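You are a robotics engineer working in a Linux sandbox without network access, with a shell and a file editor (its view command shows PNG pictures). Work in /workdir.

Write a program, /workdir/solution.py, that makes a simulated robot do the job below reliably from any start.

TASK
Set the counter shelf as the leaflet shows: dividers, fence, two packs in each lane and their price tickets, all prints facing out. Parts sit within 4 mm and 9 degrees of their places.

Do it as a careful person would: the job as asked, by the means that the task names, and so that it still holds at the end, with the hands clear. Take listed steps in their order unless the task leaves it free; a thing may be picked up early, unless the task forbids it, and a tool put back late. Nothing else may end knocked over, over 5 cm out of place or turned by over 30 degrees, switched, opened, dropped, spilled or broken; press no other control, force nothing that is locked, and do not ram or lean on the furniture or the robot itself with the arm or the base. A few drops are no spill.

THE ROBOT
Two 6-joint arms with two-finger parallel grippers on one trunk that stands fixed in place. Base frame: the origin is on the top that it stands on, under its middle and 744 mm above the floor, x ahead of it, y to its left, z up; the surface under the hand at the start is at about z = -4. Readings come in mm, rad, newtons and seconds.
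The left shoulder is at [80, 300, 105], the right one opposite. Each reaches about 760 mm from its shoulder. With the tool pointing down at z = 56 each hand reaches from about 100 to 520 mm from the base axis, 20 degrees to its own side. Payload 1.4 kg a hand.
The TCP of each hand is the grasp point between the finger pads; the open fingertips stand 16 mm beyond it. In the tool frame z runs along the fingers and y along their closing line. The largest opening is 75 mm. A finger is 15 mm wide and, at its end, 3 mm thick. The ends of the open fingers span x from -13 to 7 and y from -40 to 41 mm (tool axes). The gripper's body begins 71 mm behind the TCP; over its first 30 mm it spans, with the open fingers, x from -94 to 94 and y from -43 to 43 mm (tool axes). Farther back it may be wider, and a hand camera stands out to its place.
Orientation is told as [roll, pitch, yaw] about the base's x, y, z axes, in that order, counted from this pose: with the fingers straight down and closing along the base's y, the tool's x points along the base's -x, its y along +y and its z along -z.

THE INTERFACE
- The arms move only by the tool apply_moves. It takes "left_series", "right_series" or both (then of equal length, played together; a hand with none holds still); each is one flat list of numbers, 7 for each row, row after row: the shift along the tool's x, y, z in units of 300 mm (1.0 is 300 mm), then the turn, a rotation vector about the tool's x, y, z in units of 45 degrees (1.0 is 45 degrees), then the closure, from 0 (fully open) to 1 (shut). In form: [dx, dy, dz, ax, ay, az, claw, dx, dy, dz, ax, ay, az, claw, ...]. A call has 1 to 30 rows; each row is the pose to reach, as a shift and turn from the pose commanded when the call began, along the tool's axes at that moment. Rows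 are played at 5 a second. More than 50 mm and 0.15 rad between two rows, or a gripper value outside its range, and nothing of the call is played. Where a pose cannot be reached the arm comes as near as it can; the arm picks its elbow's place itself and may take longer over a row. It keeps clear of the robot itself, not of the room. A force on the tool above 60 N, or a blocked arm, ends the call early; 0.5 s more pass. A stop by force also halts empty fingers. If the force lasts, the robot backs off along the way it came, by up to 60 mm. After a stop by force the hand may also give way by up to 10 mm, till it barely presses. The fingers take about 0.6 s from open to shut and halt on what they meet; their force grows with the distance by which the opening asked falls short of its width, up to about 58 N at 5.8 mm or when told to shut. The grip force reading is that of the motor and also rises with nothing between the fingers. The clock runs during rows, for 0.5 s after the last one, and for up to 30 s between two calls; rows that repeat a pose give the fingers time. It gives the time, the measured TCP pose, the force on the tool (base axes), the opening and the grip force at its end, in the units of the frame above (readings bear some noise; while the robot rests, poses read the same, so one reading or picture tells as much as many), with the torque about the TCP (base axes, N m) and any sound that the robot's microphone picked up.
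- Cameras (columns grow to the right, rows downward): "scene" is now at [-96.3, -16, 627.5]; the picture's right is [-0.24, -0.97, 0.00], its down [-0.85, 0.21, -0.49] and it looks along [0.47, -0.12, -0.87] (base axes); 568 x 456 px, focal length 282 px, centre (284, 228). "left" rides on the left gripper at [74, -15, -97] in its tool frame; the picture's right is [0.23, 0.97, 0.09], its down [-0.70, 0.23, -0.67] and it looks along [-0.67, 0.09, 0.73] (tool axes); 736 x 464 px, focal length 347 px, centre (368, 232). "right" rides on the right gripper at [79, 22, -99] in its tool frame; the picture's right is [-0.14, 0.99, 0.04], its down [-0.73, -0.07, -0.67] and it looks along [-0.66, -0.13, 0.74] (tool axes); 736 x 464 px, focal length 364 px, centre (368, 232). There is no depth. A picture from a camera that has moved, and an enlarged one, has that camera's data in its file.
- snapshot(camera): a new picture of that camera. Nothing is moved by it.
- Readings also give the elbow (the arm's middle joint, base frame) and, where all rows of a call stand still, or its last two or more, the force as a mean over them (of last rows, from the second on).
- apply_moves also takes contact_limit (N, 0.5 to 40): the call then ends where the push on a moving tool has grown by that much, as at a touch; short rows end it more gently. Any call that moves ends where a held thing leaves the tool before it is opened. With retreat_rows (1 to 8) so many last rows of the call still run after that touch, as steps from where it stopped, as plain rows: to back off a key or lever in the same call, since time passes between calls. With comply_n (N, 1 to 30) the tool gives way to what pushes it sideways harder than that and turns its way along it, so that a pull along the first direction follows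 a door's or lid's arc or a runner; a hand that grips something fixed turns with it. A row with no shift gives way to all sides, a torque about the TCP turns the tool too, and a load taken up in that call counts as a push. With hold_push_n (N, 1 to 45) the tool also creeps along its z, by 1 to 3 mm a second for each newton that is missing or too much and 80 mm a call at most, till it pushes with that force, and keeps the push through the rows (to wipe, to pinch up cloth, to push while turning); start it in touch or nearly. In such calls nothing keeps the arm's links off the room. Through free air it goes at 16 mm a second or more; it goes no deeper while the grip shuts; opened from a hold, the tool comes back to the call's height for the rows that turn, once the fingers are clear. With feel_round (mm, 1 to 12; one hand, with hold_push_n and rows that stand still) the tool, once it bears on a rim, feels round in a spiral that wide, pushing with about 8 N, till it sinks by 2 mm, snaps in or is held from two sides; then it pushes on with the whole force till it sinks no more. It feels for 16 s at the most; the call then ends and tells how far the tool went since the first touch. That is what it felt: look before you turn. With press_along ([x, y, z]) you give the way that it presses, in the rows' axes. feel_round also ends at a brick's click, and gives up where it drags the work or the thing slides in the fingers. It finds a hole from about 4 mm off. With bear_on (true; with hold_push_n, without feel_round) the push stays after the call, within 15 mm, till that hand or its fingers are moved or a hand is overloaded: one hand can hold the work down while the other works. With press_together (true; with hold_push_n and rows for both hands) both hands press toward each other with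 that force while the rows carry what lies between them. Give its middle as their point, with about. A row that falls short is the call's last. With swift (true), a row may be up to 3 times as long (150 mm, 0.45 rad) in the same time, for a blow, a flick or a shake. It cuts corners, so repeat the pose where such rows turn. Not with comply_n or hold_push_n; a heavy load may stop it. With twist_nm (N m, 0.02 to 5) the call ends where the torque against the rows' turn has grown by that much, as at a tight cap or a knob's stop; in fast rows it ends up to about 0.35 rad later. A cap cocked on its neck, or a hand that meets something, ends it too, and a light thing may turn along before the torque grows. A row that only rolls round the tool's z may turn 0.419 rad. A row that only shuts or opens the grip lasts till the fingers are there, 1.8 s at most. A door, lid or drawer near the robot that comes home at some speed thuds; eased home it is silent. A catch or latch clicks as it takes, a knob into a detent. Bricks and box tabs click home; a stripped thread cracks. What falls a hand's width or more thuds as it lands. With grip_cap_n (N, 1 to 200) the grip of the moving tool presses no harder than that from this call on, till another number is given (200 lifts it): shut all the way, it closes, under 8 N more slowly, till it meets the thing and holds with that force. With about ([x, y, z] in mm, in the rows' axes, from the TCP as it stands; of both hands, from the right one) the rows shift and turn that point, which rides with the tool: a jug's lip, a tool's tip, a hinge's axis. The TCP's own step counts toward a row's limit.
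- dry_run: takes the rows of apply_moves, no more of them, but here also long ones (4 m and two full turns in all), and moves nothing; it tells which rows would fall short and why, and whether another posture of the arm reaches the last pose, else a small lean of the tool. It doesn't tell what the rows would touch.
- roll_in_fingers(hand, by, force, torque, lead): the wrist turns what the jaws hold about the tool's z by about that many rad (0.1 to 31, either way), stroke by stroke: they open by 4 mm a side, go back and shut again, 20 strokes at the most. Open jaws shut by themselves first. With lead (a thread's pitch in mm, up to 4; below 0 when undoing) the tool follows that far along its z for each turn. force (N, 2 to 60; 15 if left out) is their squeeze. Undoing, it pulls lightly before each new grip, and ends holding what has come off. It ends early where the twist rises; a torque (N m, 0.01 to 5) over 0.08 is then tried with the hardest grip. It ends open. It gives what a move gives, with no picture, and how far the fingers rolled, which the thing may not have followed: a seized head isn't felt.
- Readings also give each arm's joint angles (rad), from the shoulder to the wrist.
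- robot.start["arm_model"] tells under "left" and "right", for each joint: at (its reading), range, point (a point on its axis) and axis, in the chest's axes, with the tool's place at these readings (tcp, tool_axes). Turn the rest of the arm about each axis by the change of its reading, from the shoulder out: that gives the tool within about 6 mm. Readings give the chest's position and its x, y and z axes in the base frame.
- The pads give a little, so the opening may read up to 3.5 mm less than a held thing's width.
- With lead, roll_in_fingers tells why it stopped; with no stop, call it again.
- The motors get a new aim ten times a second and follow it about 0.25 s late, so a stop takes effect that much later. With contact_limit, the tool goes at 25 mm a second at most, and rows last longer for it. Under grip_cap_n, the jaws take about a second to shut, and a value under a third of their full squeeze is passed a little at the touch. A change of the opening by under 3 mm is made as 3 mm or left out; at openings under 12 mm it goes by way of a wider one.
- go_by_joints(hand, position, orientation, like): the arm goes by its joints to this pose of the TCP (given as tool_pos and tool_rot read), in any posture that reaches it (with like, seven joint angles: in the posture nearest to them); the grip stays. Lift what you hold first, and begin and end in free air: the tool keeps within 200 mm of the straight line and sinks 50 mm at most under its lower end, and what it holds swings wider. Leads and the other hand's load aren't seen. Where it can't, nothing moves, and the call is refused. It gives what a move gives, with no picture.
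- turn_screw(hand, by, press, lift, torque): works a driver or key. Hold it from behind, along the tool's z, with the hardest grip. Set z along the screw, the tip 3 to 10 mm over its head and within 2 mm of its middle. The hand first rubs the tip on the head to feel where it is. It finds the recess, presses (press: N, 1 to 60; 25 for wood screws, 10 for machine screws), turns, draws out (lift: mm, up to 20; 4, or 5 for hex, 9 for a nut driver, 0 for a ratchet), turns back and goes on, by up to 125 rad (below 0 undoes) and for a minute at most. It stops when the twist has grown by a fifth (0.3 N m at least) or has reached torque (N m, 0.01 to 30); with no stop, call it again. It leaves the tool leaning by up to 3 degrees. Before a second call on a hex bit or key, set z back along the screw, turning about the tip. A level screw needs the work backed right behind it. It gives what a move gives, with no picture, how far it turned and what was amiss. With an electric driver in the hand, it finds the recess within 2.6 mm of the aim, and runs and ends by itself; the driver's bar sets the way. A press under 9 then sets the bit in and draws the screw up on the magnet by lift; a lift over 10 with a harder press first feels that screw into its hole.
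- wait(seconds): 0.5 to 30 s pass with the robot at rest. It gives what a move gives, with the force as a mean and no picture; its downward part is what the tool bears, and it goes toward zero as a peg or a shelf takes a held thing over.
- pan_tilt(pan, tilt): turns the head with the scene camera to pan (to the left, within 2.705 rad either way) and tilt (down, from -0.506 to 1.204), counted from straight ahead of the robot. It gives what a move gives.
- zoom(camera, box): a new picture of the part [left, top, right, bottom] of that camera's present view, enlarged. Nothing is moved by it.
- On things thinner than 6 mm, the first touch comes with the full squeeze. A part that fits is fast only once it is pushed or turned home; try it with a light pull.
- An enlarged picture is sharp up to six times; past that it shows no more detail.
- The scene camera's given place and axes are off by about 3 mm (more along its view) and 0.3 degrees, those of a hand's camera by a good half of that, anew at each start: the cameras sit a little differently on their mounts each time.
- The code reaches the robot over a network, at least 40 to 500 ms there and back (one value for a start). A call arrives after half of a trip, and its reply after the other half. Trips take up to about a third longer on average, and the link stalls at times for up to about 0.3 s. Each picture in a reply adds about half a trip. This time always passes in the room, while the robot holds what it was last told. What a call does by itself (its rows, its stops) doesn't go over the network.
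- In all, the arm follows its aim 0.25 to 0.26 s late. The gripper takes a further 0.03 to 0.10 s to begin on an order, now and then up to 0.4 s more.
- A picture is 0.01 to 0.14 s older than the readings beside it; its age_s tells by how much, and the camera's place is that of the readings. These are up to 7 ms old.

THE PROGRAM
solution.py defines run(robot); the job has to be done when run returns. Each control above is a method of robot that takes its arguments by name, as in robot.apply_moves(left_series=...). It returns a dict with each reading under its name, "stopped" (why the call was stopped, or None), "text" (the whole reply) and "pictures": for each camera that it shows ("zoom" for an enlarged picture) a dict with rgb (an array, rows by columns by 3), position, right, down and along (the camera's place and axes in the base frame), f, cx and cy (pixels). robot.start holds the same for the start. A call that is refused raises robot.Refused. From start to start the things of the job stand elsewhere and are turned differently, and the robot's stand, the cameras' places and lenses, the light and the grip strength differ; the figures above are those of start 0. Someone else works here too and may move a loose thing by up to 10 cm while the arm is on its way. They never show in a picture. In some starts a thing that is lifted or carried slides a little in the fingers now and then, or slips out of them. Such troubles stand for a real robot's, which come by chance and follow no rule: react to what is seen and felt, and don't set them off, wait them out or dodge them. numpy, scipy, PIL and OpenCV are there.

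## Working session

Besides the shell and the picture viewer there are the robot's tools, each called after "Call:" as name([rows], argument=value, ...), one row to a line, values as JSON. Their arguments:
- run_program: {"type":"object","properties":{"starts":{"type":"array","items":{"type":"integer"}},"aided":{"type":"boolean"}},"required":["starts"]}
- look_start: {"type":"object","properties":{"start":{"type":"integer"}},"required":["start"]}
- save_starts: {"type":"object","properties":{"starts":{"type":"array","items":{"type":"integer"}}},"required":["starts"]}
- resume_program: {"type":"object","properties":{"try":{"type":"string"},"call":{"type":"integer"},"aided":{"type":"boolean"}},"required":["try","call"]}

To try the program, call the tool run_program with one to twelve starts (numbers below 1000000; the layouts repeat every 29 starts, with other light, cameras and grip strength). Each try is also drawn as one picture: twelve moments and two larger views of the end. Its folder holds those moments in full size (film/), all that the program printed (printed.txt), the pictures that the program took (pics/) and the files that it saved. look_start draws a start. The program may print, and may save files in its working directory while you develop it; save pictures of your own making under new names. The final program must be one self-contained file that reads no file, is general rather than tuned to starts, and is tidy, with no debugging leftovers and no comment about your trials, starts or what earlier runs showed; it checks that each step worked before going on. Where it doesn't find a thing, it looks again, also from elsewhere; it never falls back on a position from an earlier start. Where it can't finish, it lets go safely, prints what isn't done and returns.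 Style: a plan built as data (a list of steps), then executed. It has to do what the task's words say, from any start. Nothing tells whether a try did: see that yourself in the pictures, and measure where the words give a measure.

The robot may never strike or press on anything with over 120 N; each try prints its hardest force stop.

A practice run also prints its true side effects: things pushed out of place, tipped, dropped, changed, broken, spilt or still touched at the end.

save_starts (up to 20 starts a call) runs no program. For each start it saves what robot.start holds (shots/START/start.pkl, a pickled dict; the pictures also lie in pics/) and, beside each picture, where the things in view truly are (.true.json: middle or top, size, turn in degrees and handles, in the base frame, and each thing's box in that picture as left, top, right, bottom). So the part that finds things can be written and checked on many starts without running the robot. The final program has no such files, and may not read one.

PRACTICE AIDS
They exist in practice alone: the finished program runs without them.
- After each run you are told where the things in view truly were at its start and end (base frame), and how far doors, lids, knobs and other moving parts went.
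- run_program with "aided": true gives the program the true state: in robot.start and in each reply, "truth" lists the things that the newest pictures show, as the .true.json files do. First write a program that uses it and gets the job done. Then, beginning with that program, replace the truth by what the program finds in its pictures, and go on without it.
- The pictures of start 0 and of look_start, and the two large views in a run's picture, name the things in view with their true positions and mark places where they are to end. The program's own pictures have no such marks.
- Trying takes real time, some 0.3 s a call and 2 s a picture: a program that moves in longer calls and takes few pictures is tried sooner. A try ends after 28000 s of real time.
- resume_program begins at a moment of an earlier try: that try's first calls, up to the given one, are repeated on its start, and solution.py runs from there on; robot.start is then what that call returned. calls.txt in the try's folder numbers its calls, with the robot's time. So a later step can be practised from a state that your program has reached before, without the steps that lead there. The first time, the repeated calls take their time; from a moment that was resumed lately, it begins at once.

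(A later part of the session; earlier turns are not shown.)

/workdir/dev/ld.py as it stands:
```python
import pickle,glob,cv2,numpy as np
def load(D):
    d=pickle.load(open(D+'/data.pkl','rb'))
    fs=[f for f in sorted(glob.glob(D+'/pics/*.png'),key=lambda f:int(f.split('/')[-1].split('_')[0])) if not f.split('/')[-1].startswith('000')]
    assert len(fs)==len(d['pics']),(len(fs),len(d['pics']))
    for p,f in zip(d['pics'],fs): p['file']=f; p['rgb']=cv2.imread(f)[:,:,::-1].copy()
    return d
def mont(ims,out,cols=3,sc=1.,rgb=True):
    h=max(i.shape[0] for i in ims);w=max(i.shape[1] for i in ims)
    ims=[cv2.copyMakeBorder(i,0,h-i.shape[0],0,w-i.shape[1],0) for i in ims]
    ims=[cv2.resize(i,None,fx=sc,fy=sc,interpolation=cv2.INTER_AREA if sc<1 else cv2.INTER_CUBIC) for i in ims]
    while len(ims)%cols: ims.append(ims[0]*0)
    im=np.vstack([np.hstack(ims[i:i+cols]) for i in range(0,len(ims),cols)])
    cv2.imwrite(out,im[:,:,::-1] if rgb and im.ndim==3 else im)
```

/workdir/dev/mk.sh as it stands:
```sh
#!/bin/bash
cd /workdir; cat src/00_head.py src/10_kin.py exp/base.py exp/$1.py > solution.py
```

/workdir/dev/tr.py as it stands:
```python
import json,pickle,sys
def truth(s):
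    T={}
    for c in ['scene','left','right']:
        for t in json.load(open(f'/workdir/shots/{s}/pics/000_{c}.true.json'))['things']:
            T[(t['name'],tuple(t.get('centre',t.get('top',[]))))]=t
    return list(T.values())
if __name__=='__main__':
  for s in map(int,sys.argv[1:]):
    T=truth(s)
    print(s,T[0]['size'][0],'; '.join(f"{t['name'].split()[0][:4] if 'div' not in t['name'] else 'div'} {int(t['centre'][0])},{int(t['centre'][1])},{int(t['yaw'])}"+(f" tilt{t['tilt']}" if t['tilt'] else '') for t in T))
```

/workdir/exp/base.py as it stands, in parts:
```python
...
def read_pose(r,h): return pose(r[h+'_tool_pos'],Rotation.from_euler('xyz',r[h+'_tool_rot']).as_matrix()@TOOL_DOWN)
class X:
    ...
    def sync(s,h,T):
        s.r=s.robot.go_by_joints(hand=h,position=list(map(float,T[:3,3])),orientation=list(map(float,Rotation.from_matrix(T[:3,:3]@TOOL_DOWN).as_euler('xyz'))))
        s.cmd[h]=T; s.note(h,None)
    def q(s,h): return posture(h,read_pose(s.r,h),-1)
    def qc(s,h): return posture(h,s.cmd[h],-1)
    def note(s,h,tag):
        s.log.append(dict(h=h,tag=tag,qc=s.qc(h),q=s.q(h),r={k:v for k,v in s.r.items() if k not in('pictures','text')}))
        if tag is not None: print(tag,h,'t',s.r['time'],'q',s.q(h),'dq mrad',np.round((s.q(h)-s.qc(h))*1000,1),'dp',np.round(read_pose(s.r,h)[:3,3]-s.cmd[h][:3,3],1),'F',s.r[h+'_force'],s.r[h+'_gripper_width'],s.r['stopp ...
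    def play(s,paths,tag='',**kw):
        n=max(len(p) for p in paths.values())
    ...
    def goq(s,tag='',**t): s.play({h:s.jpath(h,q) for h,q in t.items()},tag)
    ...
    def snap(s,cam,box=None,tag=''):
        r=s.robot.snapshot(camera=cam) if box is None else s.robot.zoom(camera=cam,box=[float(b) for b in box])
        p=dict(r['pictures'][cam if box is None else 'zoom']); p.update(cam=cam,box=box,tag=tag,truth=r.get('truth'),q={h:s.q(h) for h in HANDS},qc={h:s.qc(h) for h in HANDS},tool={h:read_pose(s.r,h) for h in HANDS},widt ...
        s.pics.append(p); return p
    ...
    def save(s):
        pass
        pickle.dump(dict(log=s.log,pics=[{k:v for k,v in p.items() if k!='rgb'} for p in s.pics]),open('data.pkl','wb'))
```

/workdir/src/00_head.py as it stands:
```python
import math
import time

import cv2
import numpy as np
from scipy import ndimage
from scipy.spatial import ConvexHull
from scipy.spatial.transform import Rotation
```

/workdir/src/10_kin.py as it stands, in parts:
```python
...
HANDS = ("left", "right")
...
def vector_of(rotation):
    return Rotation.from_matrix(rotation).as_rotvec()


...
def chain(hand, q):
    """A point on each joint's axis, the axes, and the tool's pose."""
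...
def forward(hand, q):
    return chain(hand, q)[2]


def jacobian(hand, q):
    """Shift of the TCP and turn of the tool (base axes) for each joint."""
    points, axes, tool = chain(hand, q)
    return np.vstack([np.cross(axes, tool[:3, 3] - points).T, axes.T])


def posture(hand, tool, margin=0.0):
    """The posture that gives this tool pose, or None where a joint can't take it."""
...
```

View /workdir/start0/pics/000_scene.png

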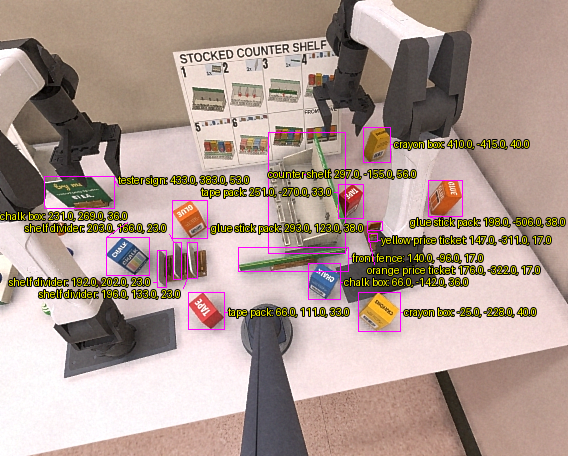

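```bash
cd /workdir && python dev/tr.py $(seq 0 28); ls runs runs/009* | head -60; cat shots/0/pics/000_scene.true.json | head -c 1500
```

```text
0 269.0 coun 297,-155,176; div 192,202,-93; div 203,166,-94; div 196,133,-89; fron 140,-96,-94; tape 251,-270,116; tape 66,111,29; cray -25,-228,33; cray 410,-415,101; yell 147,-311,-98; chal 231,269,-44; chal 66,-142,41; glue 293,123,116; glue 198,-506,161; oran 176,-322,86; test 433,383,-94
1 294.0 coun 345,-63,129; div 191,231,-84; div 205,202,-87; div 202,162,-91; fron 189,-67,-84; tape 243,-467,-40; tape 346,-390,125; red 267,-279,96; cray 260,356,-76; cray 393,164,-61; yell 229,-277,-70; chal 456,-416,70; chal 295,192,162; blue 256,-372,98; glue 410,266,112; glue 484,-248,-80
2 269.0 coun 367,-149,103; div 238,159,-79; div 229,131,-72; div 239,82,-79; fron 246,-138,-79; tape 405,-384,-163; tape 293,209,-30; red 296,-363,-79; cray 488,-96,-179; cray 332,301,-20; yell 339,-347,101; chal 218,-375,5; chal 231,280,151; blue 355,-425,100; glue 492,-179,-136; glue 225,-500,-133
3 297.0 coun 290,-272,-99; div 223,-5,-93; div 221,-46,-93; div 216,-76,-96; fron 174,-299,-93; tape 439,-139,68; tape 203,47,-157; red 175,-609,-101; cray 412,-364,-149; cray 85,-577,87; yell 196,-608,-103; chal 355,-541,-159; chal 368,-46,149; blue 218,-520,-93; glue 245,-676,44; glue 35,-489,102
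4 308.0 coun 329,58,88; div 243,346,-93; div 233,309,-85; fron 197,83,-93; tape 420,305,124; tape 155,464,147; red 248,-215,-90; cray 433,-117,124; cray 348,-212,-14; yell 242,-137,-93; chal 337,316,-97; chal 459,168,29; blue 186,-220,87; glue 136,-59,86; glue 219,-66,-8; oran 190,-134,87
5 282.0 coun 372,165,-89; div 286,426,-95; div 252,388,-89; div 257,352,-82; fron 225,125,-93; tape 329,-282,137; tape 107,-5,-57; red 268,-98,-93; cray 169,406,61; cray 515,-240,-140; yell 254,-186,-87; chal 173,229,-3; chal 491,68,-170; blue 232,-93,-100; glue 403,512,-1; glue 482,-161,156
6 289.0 coun 301,-35,-97; div 250,266,-97; div 232,240,-86; div 249,184,-97; fron 181,-24,-97; tape 3,-126,-103; tape 332,-415,94; red 174,-324,77; cray 502,265,57; cray 417,-41,92; yell 175,-237,-103; chal 380,265,-121; chal 355,152,150; blue 201,-328,83; glue 412,-162,-140; glue 313,-256,-128
7 304.0 coun 325,-63,-79; div 171,179,-79; div 206,141,-76; div 199,115,-80; fron 217,-115,-82; tape 429,35,113; tape 623,-364,11; red 295,-305,-80; cray 408,153,-106; yell 309,-389,100; chal 86,158,94; chal 296,135,23; blue 279,-400,82; glue 315,328,71; glue 439,-458,-67; oran 262,-304,-75
8 269.0 coun 343,172,-107; div 202,457,-85; div 215,420,-85; div 225,373,-77; fron 205,175,-82; tape 437,-210,-38; tape 433,6,49; red 269,-62,-83; cray 367,517,19; cray 134,-148,-140; yell 236,-61,-100; chal 295,419,-129; chal 227,540,123; blue 222,-138,92; glue 74,461,-45; glue 142,-53,-177
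9 288.0 coun 335,-23,-95; div 276,288,-90; div 265,246,-96; div 266,223,-92; fron 222,10,-92; tape 157,104,-153; tape 437,-260,141; red 228,-291,-82; cray 493,145,-103; cray 330,-345,-101; yell 276,-225,-92; chal 370,405,-169; chal 308,348,25; blue 239,-206,-104; glue 472,-67,-81; glue 143,-28,-178
10 274.0 coun 374,-24,-64; div 217,176,-90; div 219,149,-84; div 226,123,-78; fron 239,-97,-78; tape 425,272,118; tape 416,178,-104; red 338,-302,-78; cray 510,-359,-37; yell 355,-376,102; chal 324,264,-108; chal 601,-307,-145; blue 306,-310,109; glue 401,-264,157; glue 153,242,151; oran 325,-387,-64
11 296.0 coun 317,-259,-85; div 207,25,-70; div 228,-14,-89; div 220,-79,-83; fron 216,-283,-85; tape 479,-406,-49; tape 444,-265,116; red 252,-499,96; cray 169,-395,81; cray 144,-550,-96; yell 268,-571,94; chal 409,-29,179; chal 453,73,29; blue 299,-589,96; glue 129,-133,160; oran 290,-496,95
12 271.0 coun 323,-107,-91; div 250,170,-91; div 240,122,-88; div 234,98,-93; fron 223,-135,-88; tape 465,-126,100; tape 251,260,-110; red 238,-360,-86; cray 350,-521,-37; cray 504,121,-150; yell 275,-354,-88; chal 396,-371,28; chal 117,-104,13; glue 489,-488,-68; glue 456,182,79; test 451,375,-88 tilt1
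13 269.0 coun 396,-159,1; div 260,44,-88; div 261,7,-88; div 264,-20,-86; fron 235,-249,-88; tape 98,-12,-86; tape 413,-285,-9; cray 93,-100,-6; cray 457,-24,-144; yell 277,-544,100; chal 387,63,74; chal 256,-642,-171; blue 252,-547,-88; glue 397,-383,-143; glue 339,-312,121; oran 304,-477,-95
14 281.0 coun 275,-391,-115; div 199,-138,-99; div 196,-168,-101; div 187,-216,-99; fron 118,-423,-99; tape 176,-793,-77; tape -11,-653,94; red 90,-642,-99; cray 487,-232,-10; cray 295,-40,123; yell 104,-720,-98; chal 14,-492,55; chal 230,-724,-18; blue 124,-727,81; glue 94,-60,49; glue 367,-217,-80
15 288.0 coun 385,-19,-97; div 298,268,-98; div 286,240,-94; div 287,209,-98; fron 220,-19,-98; tape 123,-75,-16; tape 549,-383,22; red 208,-238,-109; cray 163,5,10; cray 486,191,143; yell 239,-313,-97; chal 165,330,-76; chal 501,287,89; blue 203,-318,79; glue 365,299,-136; glue 416,-321,166
16 266.0 coun 373,41,-71; div 330,353,-102; div 334,324,-111; div 300,299,-111; fron 234,75,-102; tape 183,117,-103; tape 248,-285,-173; red 194,-144,-102; cray 353,-272,49; cray 237,396,72; yell 197,-228,-87; chal 447,289,168; chal 296,-165,60; blue 225,-142,-85; glue 423,408,95; glue 419,-383,-60
17 277.0 coun 368,-316,-86; div 264,-36,-81; div 269,-71,-84; div 258,-107,-85; fron 244,-342,-87; tape 361,-126,53; tape 497,56,121; red 308,-574,-89; cray 146,-393,-147; cray 460,-111,-156; yell 280,-641,89; chal 418,-562,-23; chal 98,-651,-130; blue 311,-638,-87; glue 397,-631,139; glue 160,-531,78
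18 287.0 coun 321,141,-90; div 255,440,-91; div 272,400,-90; div 252,374,-97; fron 218,146,-91; tape 110,70,-53; tape 486,446,87; red 232,-82,-90; cray 321,-278,-161; yell 221,-155,-91; chal 126,-161,-52; chal 423,-95,81; blue 251,-150,102; glue 460,275,-105; glue 462,86,-28; oran 269,-91,89
19 308.0 coun 342,-230,-78; div 223,85,-78; div 229,29,-84; div 238,-1,-88; fron 228,-228,-84; tape 172,-470,-24; tape 165,125,-89; red 268,-442,-75; cray 398,-431,155; cray 240,-600,-97; yell 312,-519,-85; chal 424,63,-145; chal 365,20,-61; blue 304,-438,-84; glue 439,-160,-47; glue 142,-553,47
20 285.0 coun 347,1,-71; div 245,255,-93; div 243,215,-83; div 236,174,-88; fron 228,-53,-85; tape 478,271,-53; tape 85,128,14; red 308,-347,-85; cray 458,-340,58; cray 333,274,137; yell 301,-268,95; chal 140,-19,13; chal 374,-266,174; blue 279,-347,97; glue 320,-446,-59; glue 492,-15,-68
21 279.0 coun 314,-95,-89; div 238,148,-87; div 228,119,-83; div 228,79,-75; fron 221,-148,-87; tape 455,-24,-83; tape 136,230,78; cray 550,-494,-62; cray 487,-161,58; chal 274,221,-58; chal 490,-258,-23; blue 241,-368,-87; glue 264,-549,146; glue 342,159,123; oran 269,-367,-105; test 441,346,-84 tilt4
22 273.0 coun 293,113,-95; div 265,386,-99; div 257,351,-96; div 244,312,-90; fron 192,78,-94; tape 496,366,70; tape 233,490,162; red 229,-136,86; cray 407,275,-147; cray 508,-256,96; yell 197,-208,92; chal 386,-275,-25; chal 70,-144,159; blue 175,-141,86; glue 408,155,-23; glue 414,60,112
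23 287.0 coun 314,-103,-83; div 273,237,-108; div 236,203,-95; div 255,163,-88; fron 198,-56,-96; tape 233,-474,171; tape 552,246,-144; red 219,-368,-96; cray 119,-24,-112; cray 0,-161,-141; yell 211,-291,-98; chal 442,-171,-153; chal 357,-364,85; blue 179,-283,-96; glue 365,170,-42; glue 441,149,53
24 303.0 coun 326,-68,-96; div 298,243,-98; div 288,214,-87; div 285,177,-103; fron 222,-47,-98; tape 143,-435,-50; tape 459,225,-107; red 222,-353,-104; cray 494,-454,101; cray 541,240,-95; yell 246,-270,-98; chal 463,51,117; chal 399,-286,-79; blue 194,-350,-102; glue 471,-159,-70; glue 382,268,-109
25 296.0 coun 390,-92,-68; div 210,177,-76; div 221,137,-76; div 252,92,-71; fron 250,-119,-76; tape 489,-265,121; tape 256,-395,149; red 341,-403,-62; cray 124,-54,164; cray 404,197,-17; yell 358,-317,104; chal 270,333,52; chal 641,-405,-42; blue 372,-411,-78; glue 67,130,-178; glue 529,-491,144
26 302.0 coun 363,-88,-94; div 249,281,-95; div 259,243,-106; div 253,187,-95; fron 201,-22,-95; tape 300,353,-119; tape 153,89,13; red 187,-251,86; cray 488,-324,176; cray 412,314,-142; yell 221,-331,84; chal 401,165,-94; chal 312,-312,-45; blue 238,-244,-95; glue 149,-42,-130; glue 431,-409,79
27 302.0 coun 323,97,-100; div 271,396,-96; div 271,374,-94; div 252,348,-89; fron 208,138,-94; tape 424,487,-142; tape 114,129,-142; red 260,-186,-90; cray 156,-66,178; cray 156,-150,0; yell 222,-167,-86; chal 391,339,14; chal 478,292,-163; blue 266,-108,-90; glue 398,-159,-8; glue 418,-230,31
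28 282.0 coun 396,-120,-177; div 241,239,-76; div 227,207,-82; div 214,178,-88; fron 228,-51,-82; tape 387,107,65; tape 383,292,108; red 293,-338,112; cray 294,16,65; cray 617,-303,107; yell 332,-337,-83; chal 154,-70,-26; chal 362,197,-26; blue 322,-267,-82; glue 495,-256,36; glue 167,-238,-71
runs:
002_start1
004_start16
006_start16
007_start16
008_start1
008_start16
009_start16
009_start9
010_start0
010_start1
010_start10
010_start11
010_start2
010_start3
010_start4
010_start5
010_start6
010_start7
010_start8
010_start9

runs/009_start16:
calls.txt
data.pkl
film
film.png
pics
printed.txt
solution.py

runs/009_start9:
calls.txt
data.pkl
film
film.png
pics
printed.txt
solution.py
{"time_s": 0.0, "things": [{"name": "counter shelf", "centre": [297.0, -155.0, 56.0], "size": [269.0, 130.0, 120.0], "yaw": 176.0, "tilt": 0, "foot_top_z": [-4.0, 116.0], "box": [268, 132, 345, 253]}, {"name": "shelf divider", "centre": [192.0, 202.0, 23.0], "size": [4.0, 79.0, 43.0], "yaw": -93.0, "tilt": 0, "foot_top_z": [1.0, 45.0], "box": [157, 250, 166, 287]}, {"name": "shelf divider", "centre": [203.0, 166.0, 23.0], "size": [4.0, 79.0, 43.0], "yaw": -94.0, "tilt": 0, "foot_top_z": [1.0, 45.0], "box": [173, 242, 181, 279]}, {"name": "shelf divider", "centre": [196.0, 133.0, 23.0], "size": [4.0, 79.0, 43.0], "yaw": -89.0, "tilt": 0, "foot_top_z": [1.0, 45.0], "box": [187, 242, 197, 278]}, {"name": "front fence", "centre": [140.0, -96.0, 17.0], "size": [254.0, 4.0, 32.0], "yaw": -94.0, "tilt": 0, "foot_top_z": [1.0, 33.0], "box": [238, 247, 348, 271]}, {"name": "tape pack", "centre": [251.0, -270.0, 33.0], "size": [49.0, 36.0, 73.0], "yaw": 116.0, "tilt": 0, "foot_top_z": [-4.0, 69.0], "box": [338, 184, 363, 218]}, {"name": "tape pack", "centre": [66.0, 111.0, 33.0], "size": [49.0, 36.0, 73.0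], "yaw": 29.0, "tilt": 0, "foot_top_z": [-4.0, 69.0], "box": [188, 292, 224, 329]}, {"name": "crayon box", "centre": [-25.0, -228.0, 40.0], "size": [49.0, 36.0, 88.0], "yaw": 33.0, "tilt": 0, "foot_top_z": [-4.0, 84.0], "box": [358, 292, 400, 331]}, {"name": "crayon box", "centre": [410.0, -415.0, 40.0], "size": [49.0, 36.0, 88.0], "yaw": 101.0, "tilt": 0, "foot_top_z": [-4.0, 84.0], 
```

```bash
cd /workdir && ls runs/009_start16/pics | head -20; cat exp/e3.py; cat dev/mm.py; cat runs/009_start16/calls.txt | head -20
```

```text
000_left.json
000_left.png
000_right.json
000_right.png
000_scene.json
000_scene.png
def run(robot):
    x=X(robot)
    rng=np.random.default_rng(1)
    D=np.array([4,16,13,11,12,10])*.001
    try:
        for h in HANDS: x.sync(h,pose(x.cmd[h][:3,3]+[0,0,20],rot_y(-.1)@TOOL_DOWN))
        Q={'left':np.array([-.5,.3,1.2,1.3,.2,.5]),'right':np.array([-.2,.15,1.35,1.3,.2,-1.5])}
        x.goq(**Q)
        for name in ('plain','d1_8','d1.5_8','d2_8','d3_8','d1.5_16','d2_16','d3_16','e1.5_16','e2_16','d4_16'):
            for i in range(14):
                tq={h:Q[h]+rng.uniform(-1,1,6)*.015 for h in HANDS}
                seq=[0]
                if name!='plain':
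                    a,n=name[1:].split('_'); a=float(a); n=int(n)
                    seq=[0]+[a*(1-.7*k/n)*(-1)**(k if name[0]=='d' else k//2) for k in range(n)]+[0]
                x.play({h:[forward(h,tq[h]+s*D*[1,1,-1,1,1,1]) for s in seq] for h in HANDS},None)
                x.log[-1]['tag']=x.log[-2]['tag']=name
        for i in range(4):
            x.r=robot.wait(seconds=2); x.note('left','wait')
    finally: x.save()
import sys,cv2,numpy as np
# usage: mm.py out cols scale files...
out,cols,sc=sys.argv[1],int(sys.argv[2]),float(sys.argv[3])
ims=[cv2.imread(f) for f in sys.argv[4:]]
h=max(i.shape[0] for i in ims);w=max(i.shape[1] for i in ims)
ims=[cv2.copyMakeBorder(i,0,h-i.shape[0],0,w-i.shape[1],0) for i in ims]
ims=[cv2.resize(i,None,fx=sc,fy=sc,interpolation=cv2.INTER_AREA if sc<1 else cv2.INTER_CUBIC) for i in ims]
for i,f in zip(ims,sys.argv[4:]): cv2.putText(i,f.split('/')[-1][:-4],(3,12),0,.45,(255,0,255),1)
while len(ims)%cols: ims.append(ims[0]*0)
cv2.imwrite(out,np.vstack([np.hstack(ims[i:i+cols]) for i in range(0,len(ims),cols)]))
1 0.8 s go_by_joints
2 1.7 s go_by_joints
3 5.1 s apply_moves
4 5.8 s apply_moves
5 6.6 s apply_moves
6 7.4 s apply_moves
7 8.2 s apply_moves
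8 9.0 s apply_moves
9 9.8 s apply_moves
10 10.6 s apply_moves
11 11.3 s apply_moves
12 12.2 s apply_moves
13 13.0 s apply_moves
14 13.8 s apply_moves
15 14.7 s apply_moves
16 15.4 s apply_moves
17 16.2 s apply_moves
18 18.8 s apply_moves
19 21.4 s apply_moves
20 24.0 s apply_moves
```

```bash
cd /workdir && python - <<'E'
import re
s=open('exp/base.py').read()
s=s.replace("def q(s,h): return posture(h,read_pose(s.r,h),-1)","""def q(s,h):
        j=s.r[h+'_joint angles']; g=1 if h=='left' else -1
        return np.array([-g*j[0],j[1],j[3],j[4],g*(j[5]-math.pi/2),g*j[6]])""")
s=s.replace("def qc(s,h): return posture(h,s.cmd[h],-1)","""def qc(s,h):
        q=s.q(h)
        for i in range(8):
            T=forward(h,q); q=q+np.linalg.solve(jacobian(h,q)+1e-9*np.eye(6),np.r_[s.cmd[h][:3,3]-T[:3,3],vector_of(s.cmd[h][:3,:3]@T[:3,:3].T)])
        return q""")
open('exp/base.py','w').write(s)
E
cat > exp/e4.py <<'E'
def run(robot):
    x=X(robot)
    try:
        for h in HANDS:
            q=x.q(h); q[1]-=.12; x.sync(h,forward(h,q))
        x.goq(None,**{h:[x.qc(h)[0],x.qc(h)[1]-.4,1.25,1.3,0,x.qc(h)[5]] for h in HANDS})
        ready=[0,-0.45,1.5,1.2,0,0]
        x.goq(None,left=ready,right=ready)
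        for park in ([0,-0.6,1.5,1.3,0,0],[0,-0.9,1.5,1.3,0,0],[0,-1.1,1.5,1.2,0,0],[0,-1.4,2.4,1.3,0,0],[0,-1.45,2.9,0.3,0,0]):
            x.goq('p',left=park,right=park)
            p=x.snap('scene')
    finally: x.save()
E
dev/mk.sh e4; python - <<'E'
import sys; sys.path.insert(0,'/workdir/dev')
from lib import *
for q in ([0,-0.6,1.5,1.3,0,0],[0,-0.9,1.5,1.3,0,0],[0,-1.1,1.5,1.2,0,0],[0,-1.4,2.4,1.3,0,0],[0,-1.45,2.9,0.3,0,0]):
    p,a,T=chain('left',np.array(q)); print(q,p[2:5,[0,2]].round(0).tolist(),T[:3,3],T[:3,2])
E
```

```text
[0, -0.6, 1.5, 1.3, 0, 0] [[-69.0, 323.0], [86.0, 522.0], [145.0, 479.0]] [253.92 300.   345.22] [ 0.81  0.   -0.59]
[0, -0.9, 1.5, 1.3, 0, 0] [[-127.0, 269.0], [-38.0, 505.0], [32.0, 481.0]] [175.16 300.   385.89] [ 0.95  0.   -0.32]
[0, -1.1, 1.5, 1.2, 0, 0] [[-155.0, 225.0], [-115.0, 474.0], [-41.0, 472.0]] [123.74 300.   422.79] [ 1.    0.   -0.03]
[0, -1.4, 2.4, 1.3, 0, 0] [[-180.0, 150.0], [-6.0, 333.0], [49.0, 283.0]] [143.43 300.   139.83] [ 0.75  0.   -0.67]
[0, -1.45, 2.9, 0.3, 0, 0] [[-182.0, 137.0], [54.0, 226.0], [127.0, 213.0]] [282.48 300.   139.78] [ 0.98  0.   -0.18]
```

```bash
cd /workdir && sed -i 's/,\[0,-1.4,2.4,1.3,0,0\],\[0,-1.45,2.9,0.3,0,0\]//' exp/e4.py && dev/mk.sh e4
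```

```text
(no output)
```

Call:
run_program(starts=[14], aided=true)

```text
start 14: the program ran to its end; ended at 11 s after 10 calls; force stops 0; side effects: none; picture: runs/011_start14/film.png
truly, at the start (base frame, mm): counter shelf middle [275.0, -391.0, 55.0], turned -115.0 degrees; shelf divider middle [199.0, -138.0, 21.0], turned -99.0 degrees; shelf divider middle [196.0, -168.0, 21.0], turned -101.0 degrees; shelf divider middle [187.0, -216.0, 21.0], turned -99.0 degrees; front fence middle [118.0, -423.0, 15.0], turned -99.0 degrees; tape pack middle [176.0, -793.0, 30.0], turned -77.0 degrees; tape pack middle [-11.0, -653.0, 30.0], turned 94.0 degrees; red price ticket middle [90.0, -642.0, 15.0], turned -99.0 degrees; crayon box middle [487.0, -232.0, 38.0], turned -10.0 degrees; crayon box middle [295.0, -40.0, 38.0], turned 123.0 degrees; yellow price ticket middle [104.0, -720.0, 15.0], turned -98.0 degrees; chalk box middle [14.0, -492.0, 34.0], turned 55.0 degrees; chalk box middle [230.0, -724.0, 34.0], turned -18.0 degrees; blue price ticket middle [124.0, -727.0, 15.0], turned 81.0 degrees; glue stick pack middle [94.0, -60.0, 36.0], turned 49.0 degrees; glue stick pack middle [367.0, -217.0, 36.0], turned -80.0 degrees
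truly, at the end (base frame, mm): counter shelf middle [275.0, -391.0, 55.0], turned -115.0 degrees; shelf divider middle [199.0, -138.0, 21.0], turned -99.0 degrees; shelf divider middle [196.0, -168.0, 21.0], turned -101.0 degrees; shelf divider middle [187.0, -216.0, 21.0], turned -99.0 degrees; front fence middle [118.0, -423.0, 15.0], turned -99.0 degrees; tape pack middle [176.0, -793.0, 30.0], turned -77.0 degrees; tape pack middle [-11.0, -653.0, 30.0], turned 94.0 degrees; red price ticket middle [90.0, -642.0, 15.0], turned -99.0 degrees; crayon box middle [487.0, -232.0, 38.0], turned -10.0 degrees; crayon box middle [295.0, -40.0, 38.0], turned 123.0 degrees; yellow price ticket middle [104.0, -720.0, 15.0], turned -98.0 degrees; chalk box middle [14.0, -492.0, 34.0], turned 55.0 degrees; chalk box middle [230.0, -724.0, 34.0], turned -18.0 degrees; blue price ticket middle [124.0, -727.0, 15.0], turned 81.0 degrees; glue stick pack middle [94.0, -60.0, 36.0], turned 49.0 degrees; glue stick pack middle [367.0, -217.0, 36.0], turned -80.0 degrees
p left t 6.8 q [-0.    -0.604  1.491  1.293 -0.011  0.   ] dq mrad [ -0.   -4.   -9.   -7.  -10.8   0. ] dp [-0.  -1.6  5.1] F [-0.5, 1.3, 1.1] 75.0 None
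p right t 6.8 q [ 0.002 -0.595  1.504  1.286 -0.    -0.002] dq mrad [  2.    5.    4.  -14.   -0.2  -2. ] dp [ 3.5  0.5 -0.1] F [-0.1, -0.4, -3.4] 75.0 None
p left t 9.0 q [ 0.08  -0.897  1.506  1.297 -0.063 -0.024] dq mrad [ 80.    3.    6.   -3.  -62.8 -24. ] dp [ 1.7 -0.2 -1.1] F [-0.1, 0.8, 2.6] 75.0 None
p right t 9.0 q [ 0.012 -0.89   1.503  1.292 -0.012 -0.005] dq mrad [ 12.   10.    3.   -8.  -12.2  -5. ] dp [ 3.9 -0.2 -0.1] F [0.2, 0.0, -0.5] 75.0 None
p left t 10.8 q [ 0.003 -1.096  1.51   1.204 -0.012 -0.005] dq mrad [  3.    4.   10.    4.  -11.8  -5. ] dp [ 2.9 -1.5 -4. ] F [-0.1, -1.4, 0.6] 75.0 None
p right t 10.8 q [-0.007 -1.087  1.503  1.216  0.005 -0.003] dq mrad [-7.  13.   3.  16.   4.8 -3. ] dp [ 3.4  0.6 -5.1] F [0.9, -2.9, -1.2] 75.0 None
```

```bash
cd /workdir && ls runs/011_start14/pics; python dev/mm.py v/a.png 2 1.3 runs/011_start14/pics/*scene.png
```

```text
000_left.json
000_left.png
000_right.json
000_right.png
000_scene.json
000_scene.png
007_scene.json
007_scene.png
009_scene.json
009_scene.png
011_scene.json
011_scene.png
```

View /workdir/v/a.png

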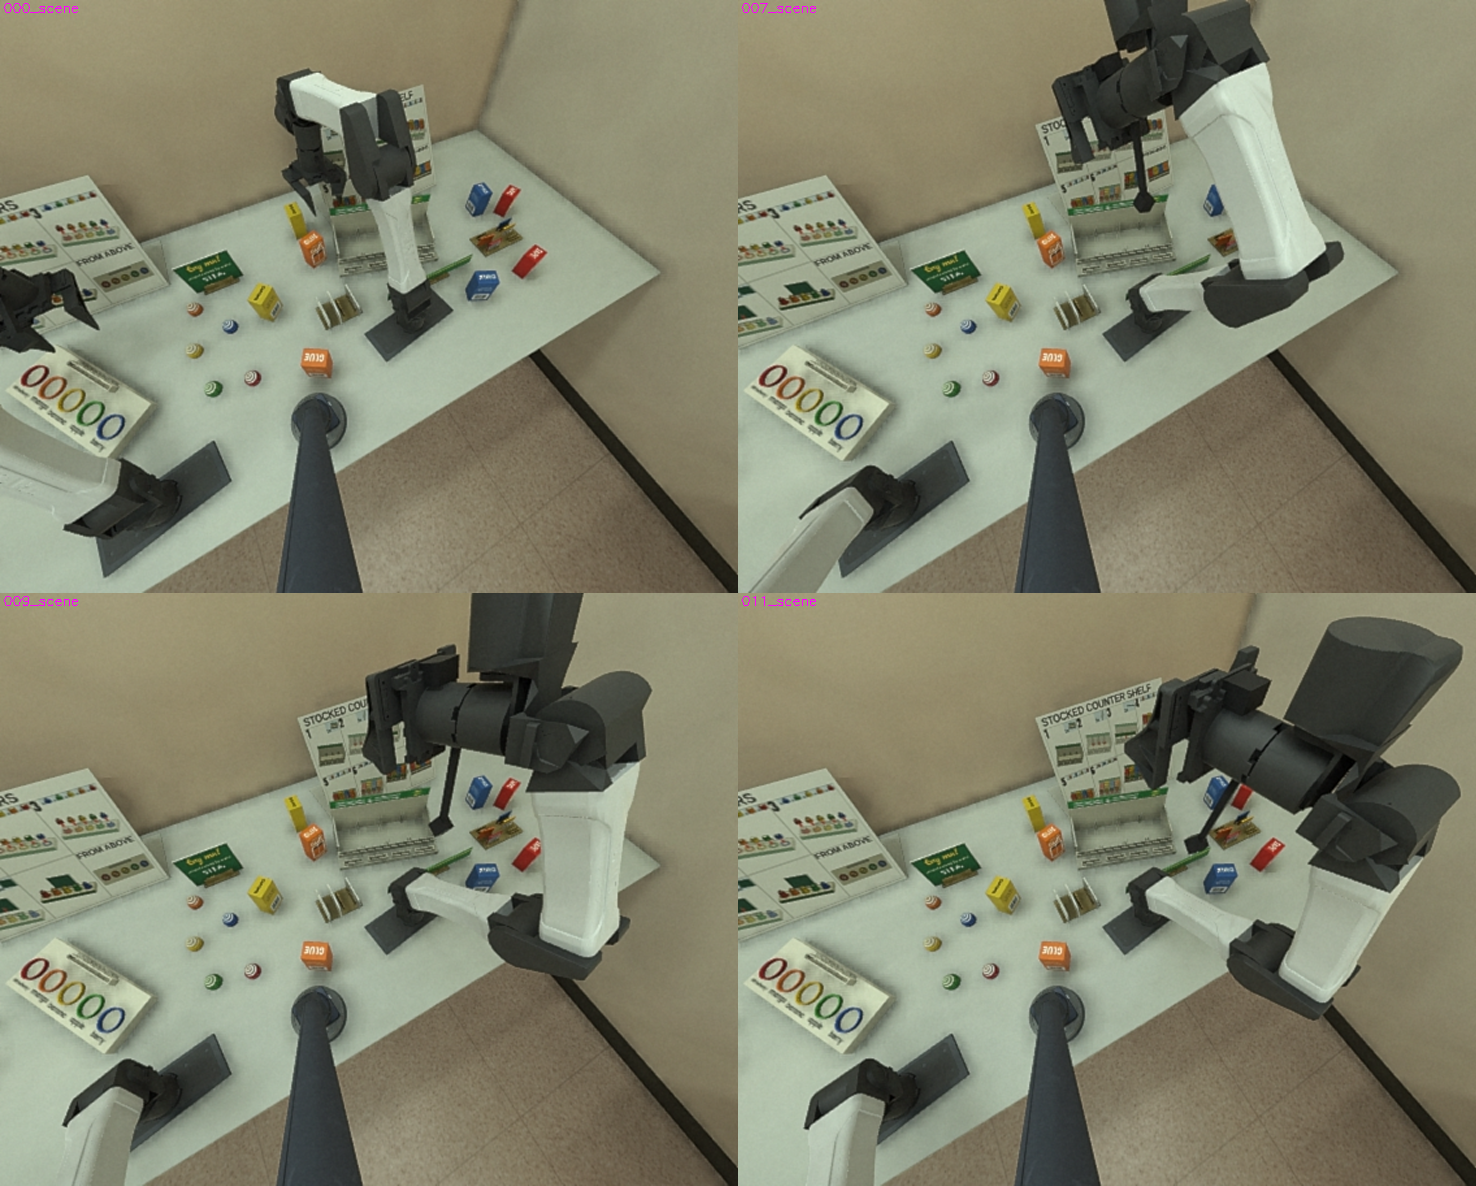

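```bash
cd /workdir && cat > exp/e4.py <<'E'
def run(robot):
    x=X(robot)
    try:
        for h in HANDS:
            q=x.q(h); q[1]-=.12; x.sync(h,forward(h,q))
        x.goq(None,**{h:[x.qc(h)[0],x.qc(h)[1]-.4,1.25,1.3,0,x.qc(h)[5]] for h in HANDS})
        ready=[0,-0.45,1.5,1.2,0,0]
        x.goq(None,left=ready,right=ready)
        pan,tilt=robot.start['head pan, tilt']
        for a in (-2.2,2.2):
            robot.pan_tilt(pan=a,tilt=.6); x.snap('scene',tag='behind')
        robot.pan_tilt(pan=pan,tilt=tilt)
        x.goq(None,**{h:[0,-1.1,1.5,1.2,0,0] for h in HANDS})
        park=[0,-1.3,1.3,0.4,0,0]
        x.goq(None,left=park,right=park)
        print([np.round(x.q(h)-park,2) for h in HANDS])
        p=x.snap('scene',tag='whole')
        for j in range(4):
            for i in range(4): x.snap('scene',[i*142,j*114,i*142+142,j*114+114],'tile')
        x.goq(None,**{h:[0,-1.1,1.5,1.2,0,0] for h in HANDS})
        x.goq(None,left=ready,right=ready)
        print([np.round(x.q(h)-ready,2) for h in HANDS])
        for c in ('scene','left','right'): x.snap(c,tag='ready')
    finally: x.save()
E
dev/mk.sh e4; python -c "
import pickle;d=pickle.load(open('/workdir/shots/0/start.pkl','rb'));print(d.keys());print(d['head pan, tilt'])"
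```

```text
dict_keys(['stopped', 'text', 'time', 'left_tool_pos', 'left_tool_rot', 'left_force', 'left_wrist_torque', 'left_gripper_width', 'left_grasp_force', 'left_joint angles', 'left_elbow', 'right_tool_pos', 'right_tool_rot', 'right_force', 'right_wrist_torque', 'right_gripper_width', 'right_grasp_force', 'right_joint angles', 'right_elbow', 'chest position', 'chest axes', 'head pan, tilt', 'pictures', 'arm_model'])
[-0.246, 1.063]
```

Call:
run_program(starts=[14], aided=true)

```text
start 14: the program ran to its end; ended at 36 s after 33 calls; force stops 0; side effects: none; picture: runs/012_start14/film.png
truly, at the start (base frame, mm): counter shelf middle [275.0, -391.0, 55.0], turned -115.0 degrees; shelf divider middle [199.0, -138.0, 21.0], turned -99.0 degrees; shelf divider middle [196.0, -168.0, 21.0], turned -101.0 degrees; shelf divider middle [187.0, -216.0, 21.0], turned -99.0 degrees; front fence middle [118.0, -423.0, 15.0], turned -99.0 degrees; tape pack middle [176.0, -793.0, 30.0], turned -77.0 degrees; tape pack middle [-11.0, -653.0, 30.0], turned 94.0 degrees; red price ticket middle [90.0, -642.0, 15.0], turned -99.0 degrees; crayon box middle [487.0, -232.0, 38.0], turned -10.0 degrees; crayon box middle [295.0, -40.0, 38.0], turned 123.0 degrees; yellow price ticket middle [104.0, -720.0, 15.0], turned -98.0 degrees; chalk box middle [14.0, -492.0, 34.0], turned 55.0 degrees; chalk box middle [230.0, -724.0, 34.0], turned -18.0 degrees; blue price ticket middle [124.0, -727.0, 15.0], turned 81.0 degrees; glue stick pack middle [94.0, -60.0, 36.0], turned 49.0 degrees; glue stick pack middle [367.0, -217.0, 36.0], turned -80.0 degrees
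truly, at the end (base frame, mm): counter shelf middle [275.0, -391.0, 55.0], turned -115.0 degrees; shelf divider middle [199.0, -138.0, 21.0], turned -99.0 degrees; shelf divider middle [196.0, -168.0, 21.0], turned -101.0 degrees; shelf divider middle [187.0, -216.0, 21.0], turned -99.0 degrees; tape pack middle [-11.0, -653.0, 30.0], turned 94.0 degrees; crayon box middle [487.0, -232.0, 38.0], turned -10.0 degrees; crayon box middle [295.0, -40.0, 38.0], turned 123.0 degrees; chalk box middle [230.0, -724.0, 34.0], turned -18.0 degrees; glue stick pack middle [94.0, -60.0, 36.0], turned 49.0 degrees; glue stick pack middle [367.0, -217.0, 36.0], turned -80.0 degrees; tester stand middle [344.0, 376.0, 15.0], turned -153.0 degrees; yellow swirl top middle [307.0, 152.0, 10.0], turned -148.0 degrees; green swirl top middle [198.0, 150.0, 10.0], turned -65.0 degrees; orange swirl top middle [414.0, 112.0, 10.0], turned 161.0 degrees; leaflet middle [499.0, -525.0, 116.0], turned -95.0 degrees; blue swirl top middle [315.0, 61.0, 10.0], turned -17.0 degrees
[array([-0.01,  0.01,  0.  ,  0.02, -0.  , -0.  ]), array([-0.  ,  0.02,  0.  ,  0.01, -0.01, -0.  ])]
[array([-0.02, -0.  ,  0.01, -0.02,  0.02,  0.01]), array([ 0.  ,  0.  , -0.  , -0.01, -0.01, -0.  ])]
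```

```bash
cd /workdir && python - <<'E'
import sys; sys.path.insert(0,'/workdir/dev')
from lib import *
d=load('runs/012_start14')
mont([p['rgb'] for p in d['pics'] if p['tag'] in('behind','whole','ready')],'v/a.png',3,.8)
T={}
for p in d['pics']:
    for t in p['truth'] or []: T[t['name'],tuple(t.get('centre',t.get('top')))]=t
for t in T.values():
    if t['name'] not in ('shelf divider',) and 'pack' not in t['name'] and 'box' not in t['name']: print(t)
E
```

```text
{'name': 'counter shelf', 'centre': [275.0, -391.0, 55.0], 'size': [281.0, 135.0, 126.0], 'yaw': -115.0, 'tilt': 0, 'foot_top_z': [-8.0, 118.0]}
{'name': 'red price ticket', 'centre': [90.0, -642.0, 15.0], 'size': [45.0, 4.0, 33.0], 'yaw': -99.0, 'tilt': 0, 'foot_top_z': [-2.0, 31.0]}
{'name': 'yellow price ticket', 'centre': [104.0, -720.0, 15.0], 'size': [45.0, 4.0, 33.0], 'yaw': -98.0, 'tilt': 0, 'foot_top_z': [-2.0, 31.0]}
{'name': 'blue price ticket', 'centre': [124.0, -727.0, 15.0], 'size': [45.0, 4.0, 33.0], 'yaw': 81.0, 'tilt': 0, 'foot_top_z': [-2.0, 31.0]}
{'name': 'tester stand', 'centre': [344.0, 376.0, 15.0], 'size': [300.0, 114.0, 47.0], 'yaw': -153.0, 'tilt': 0, 'foot_top_z': [-8.0, 39.0]}
{'name': 'orange swirl top', 'centre': [414.0, 112.0, 10.0], 'size': [34.0, 34.0, 36.0], 'yaw': 161.0, 'tilt': 0, 'foot_top_z': [-8.0, 28.0]}
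{'name': 'leaflet', 'centre': [499.0, -525.0, 116.0], 'size': [393.0, 180.0, 249.0], 'yaw': -95.0, 'tilt': 0, 'foot_top_z': [-8.0, 241.0]}
{'name': 'tester sign', 'centre': [449.0, 31.0, 53.0], 'size': [124.0, 3.0, 109.0], 'yaw': -99.0, 'tilt': 0, 'foot_top_z': [-2.0, 107.0]}
{'name': 'leaflet', 'centre': [651.0, 323.0, 116.0], 'size': [393.0, 180.0, 249.0], 'yaw': -99.0, 'tilt': 0, 'foot_top_z': [-8.0, 241.0]}
{'name': 'front fence', 'centre': [118.0, -423.0, 15.0], 'size': [265.0, 4.0, 33.0], 'yaw': -99.0, 'tilt': 0, 'foot_top_z': [-2.0, 31.0]}
{'name': 'yellow swirl top', 'centre': [307.0, 152.0, 10.0], 'size': [34.0, 34.0, 36.0], 'yaw': -148.0, 'tilt': 0, 'foot_top_z': [-8.0, 28.0]}
{'name': 'green swirl top', 'centre': [198.0, 150.0, 10.0], 'size': [34.0, 34.0, 36.0], 'yaw': -65.0, 'tilt': 0, 'foot_top_z': [-8.0, 28.0]}
{'name': 'blue swirl top', 'centre': [315.0, 61.0, 10.0], 'size': [34.0, 34.0, 36.0], 'yaw': -17.0, 'tilt': 0, 'foot_top_z': [-8.0, 28.0]}
```

View /workdir/v/a.png

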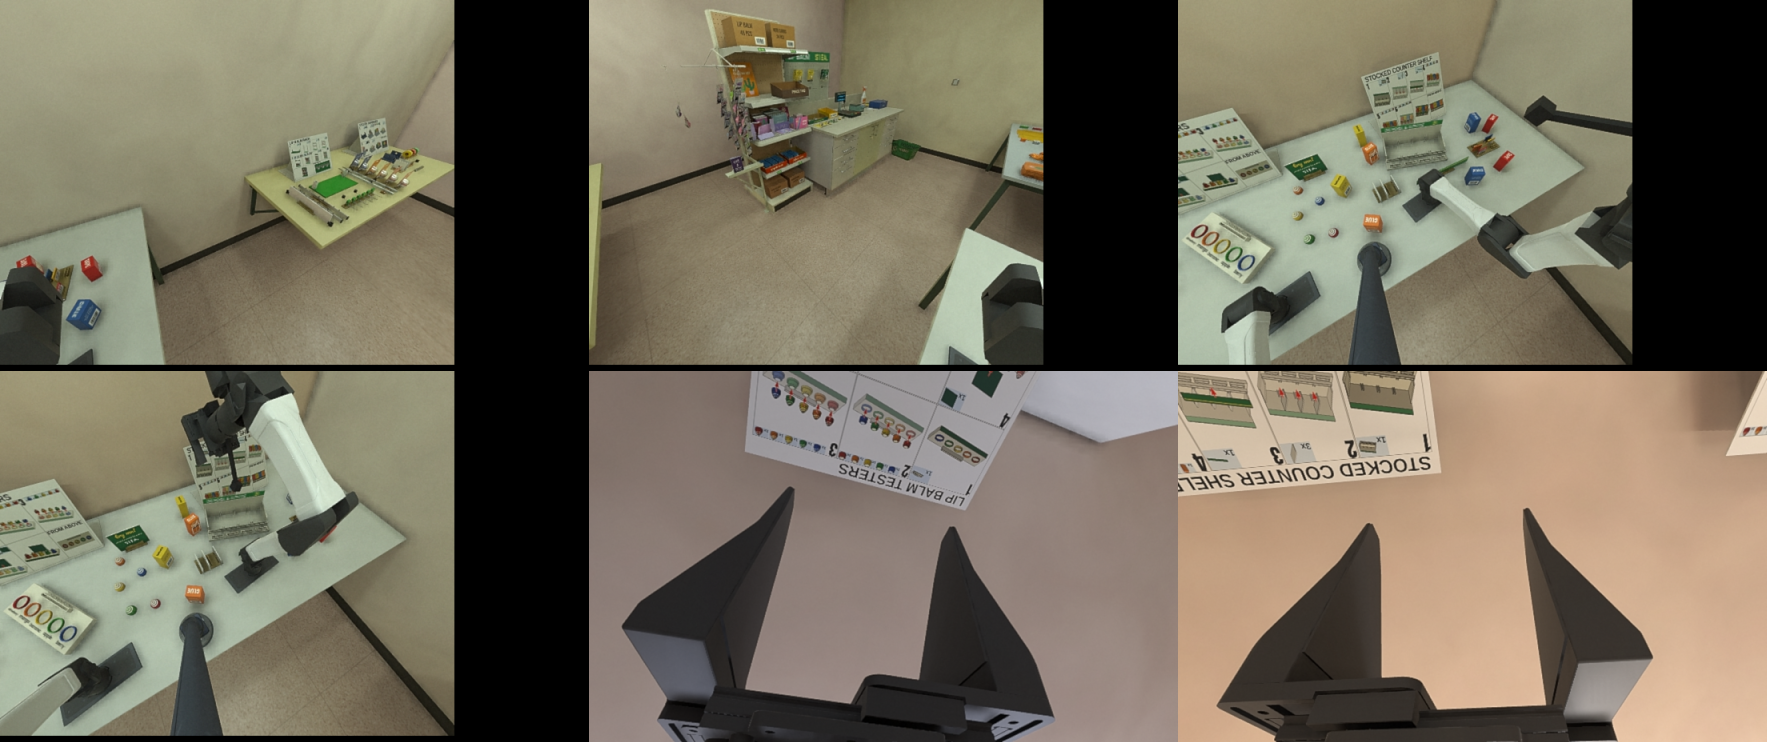

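```bash
cd /workdir && python - <<'E'
s=open('exp/e4.py').read()
a=s.index("        pan,tilt="); b=s.index("        x.goq(None,**{h:[0,-1.1")
s=s[:a]+s[b:]
s=s.replace("        print([np.round(x.q(h)-park,2) for h in HANDS])\n","        e=max(abs(x.q(h)-park).max() for h in HANDS)\n")
s=s.replace("        print([np.round(x.q(h)-ready,2) for h in HANDS])\n","        print(round(e,2),round(max(abs(x.q(h)-ready).max() for h in HANDS),2))\n")
s=s.replace("for c in ('scene','left','right'): x.snap(c,tag='ready')","robot.pan_tilt(pan=2.6,tilt=-.5)")
open('exp/e4.py','w').write(s)
E
dev/mk.sh e4; cat exp/e4.py
```

```text
def run(robot):
    x=X(robot)
    try:
        for h in HANDS:
            q=x.q(h); q[1]-=.12; x.sync(h,forward(h,q))
        x.goq(None,**{h:[x.qc(h)[0],x.qc(h)[1]-.4,1.25,1.3,0,x.qc(h)[5]] for h in HANDS})
        ready=[0,-0.45,1.5,1.2,0,0]
        x.goq(None,left=ready,right=ready)
        x.goq(None,**{h:[0,-1.1,1.5,1.2,0,0] for h in HANDS})
        park=[0,-1.3,1.3,0.4,0,0]
        x.goq(None,left=park,right=park)
        e=max(abs(x.q(h)-park).max() for h in HANDS)
        p=x.snap('scene',tag='whole')
        for j in range(4):
            for i in range(4): x.snap('scene',[i*142,j*114,i*142+142,j*114+114],'tile')
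        x.goq(None,**{h:[0,-1.1,1.5,1.2,0,0] for h in HANDS})
        x.goq(None,left=ready,right=ready)
        print(round(e,2),round(max(abs(x.q(h)-ready).max() for h in HANDS),2))
        robot.pan_tilt(pan=2.6,tilt=-.5)
    finally: x.save()
```

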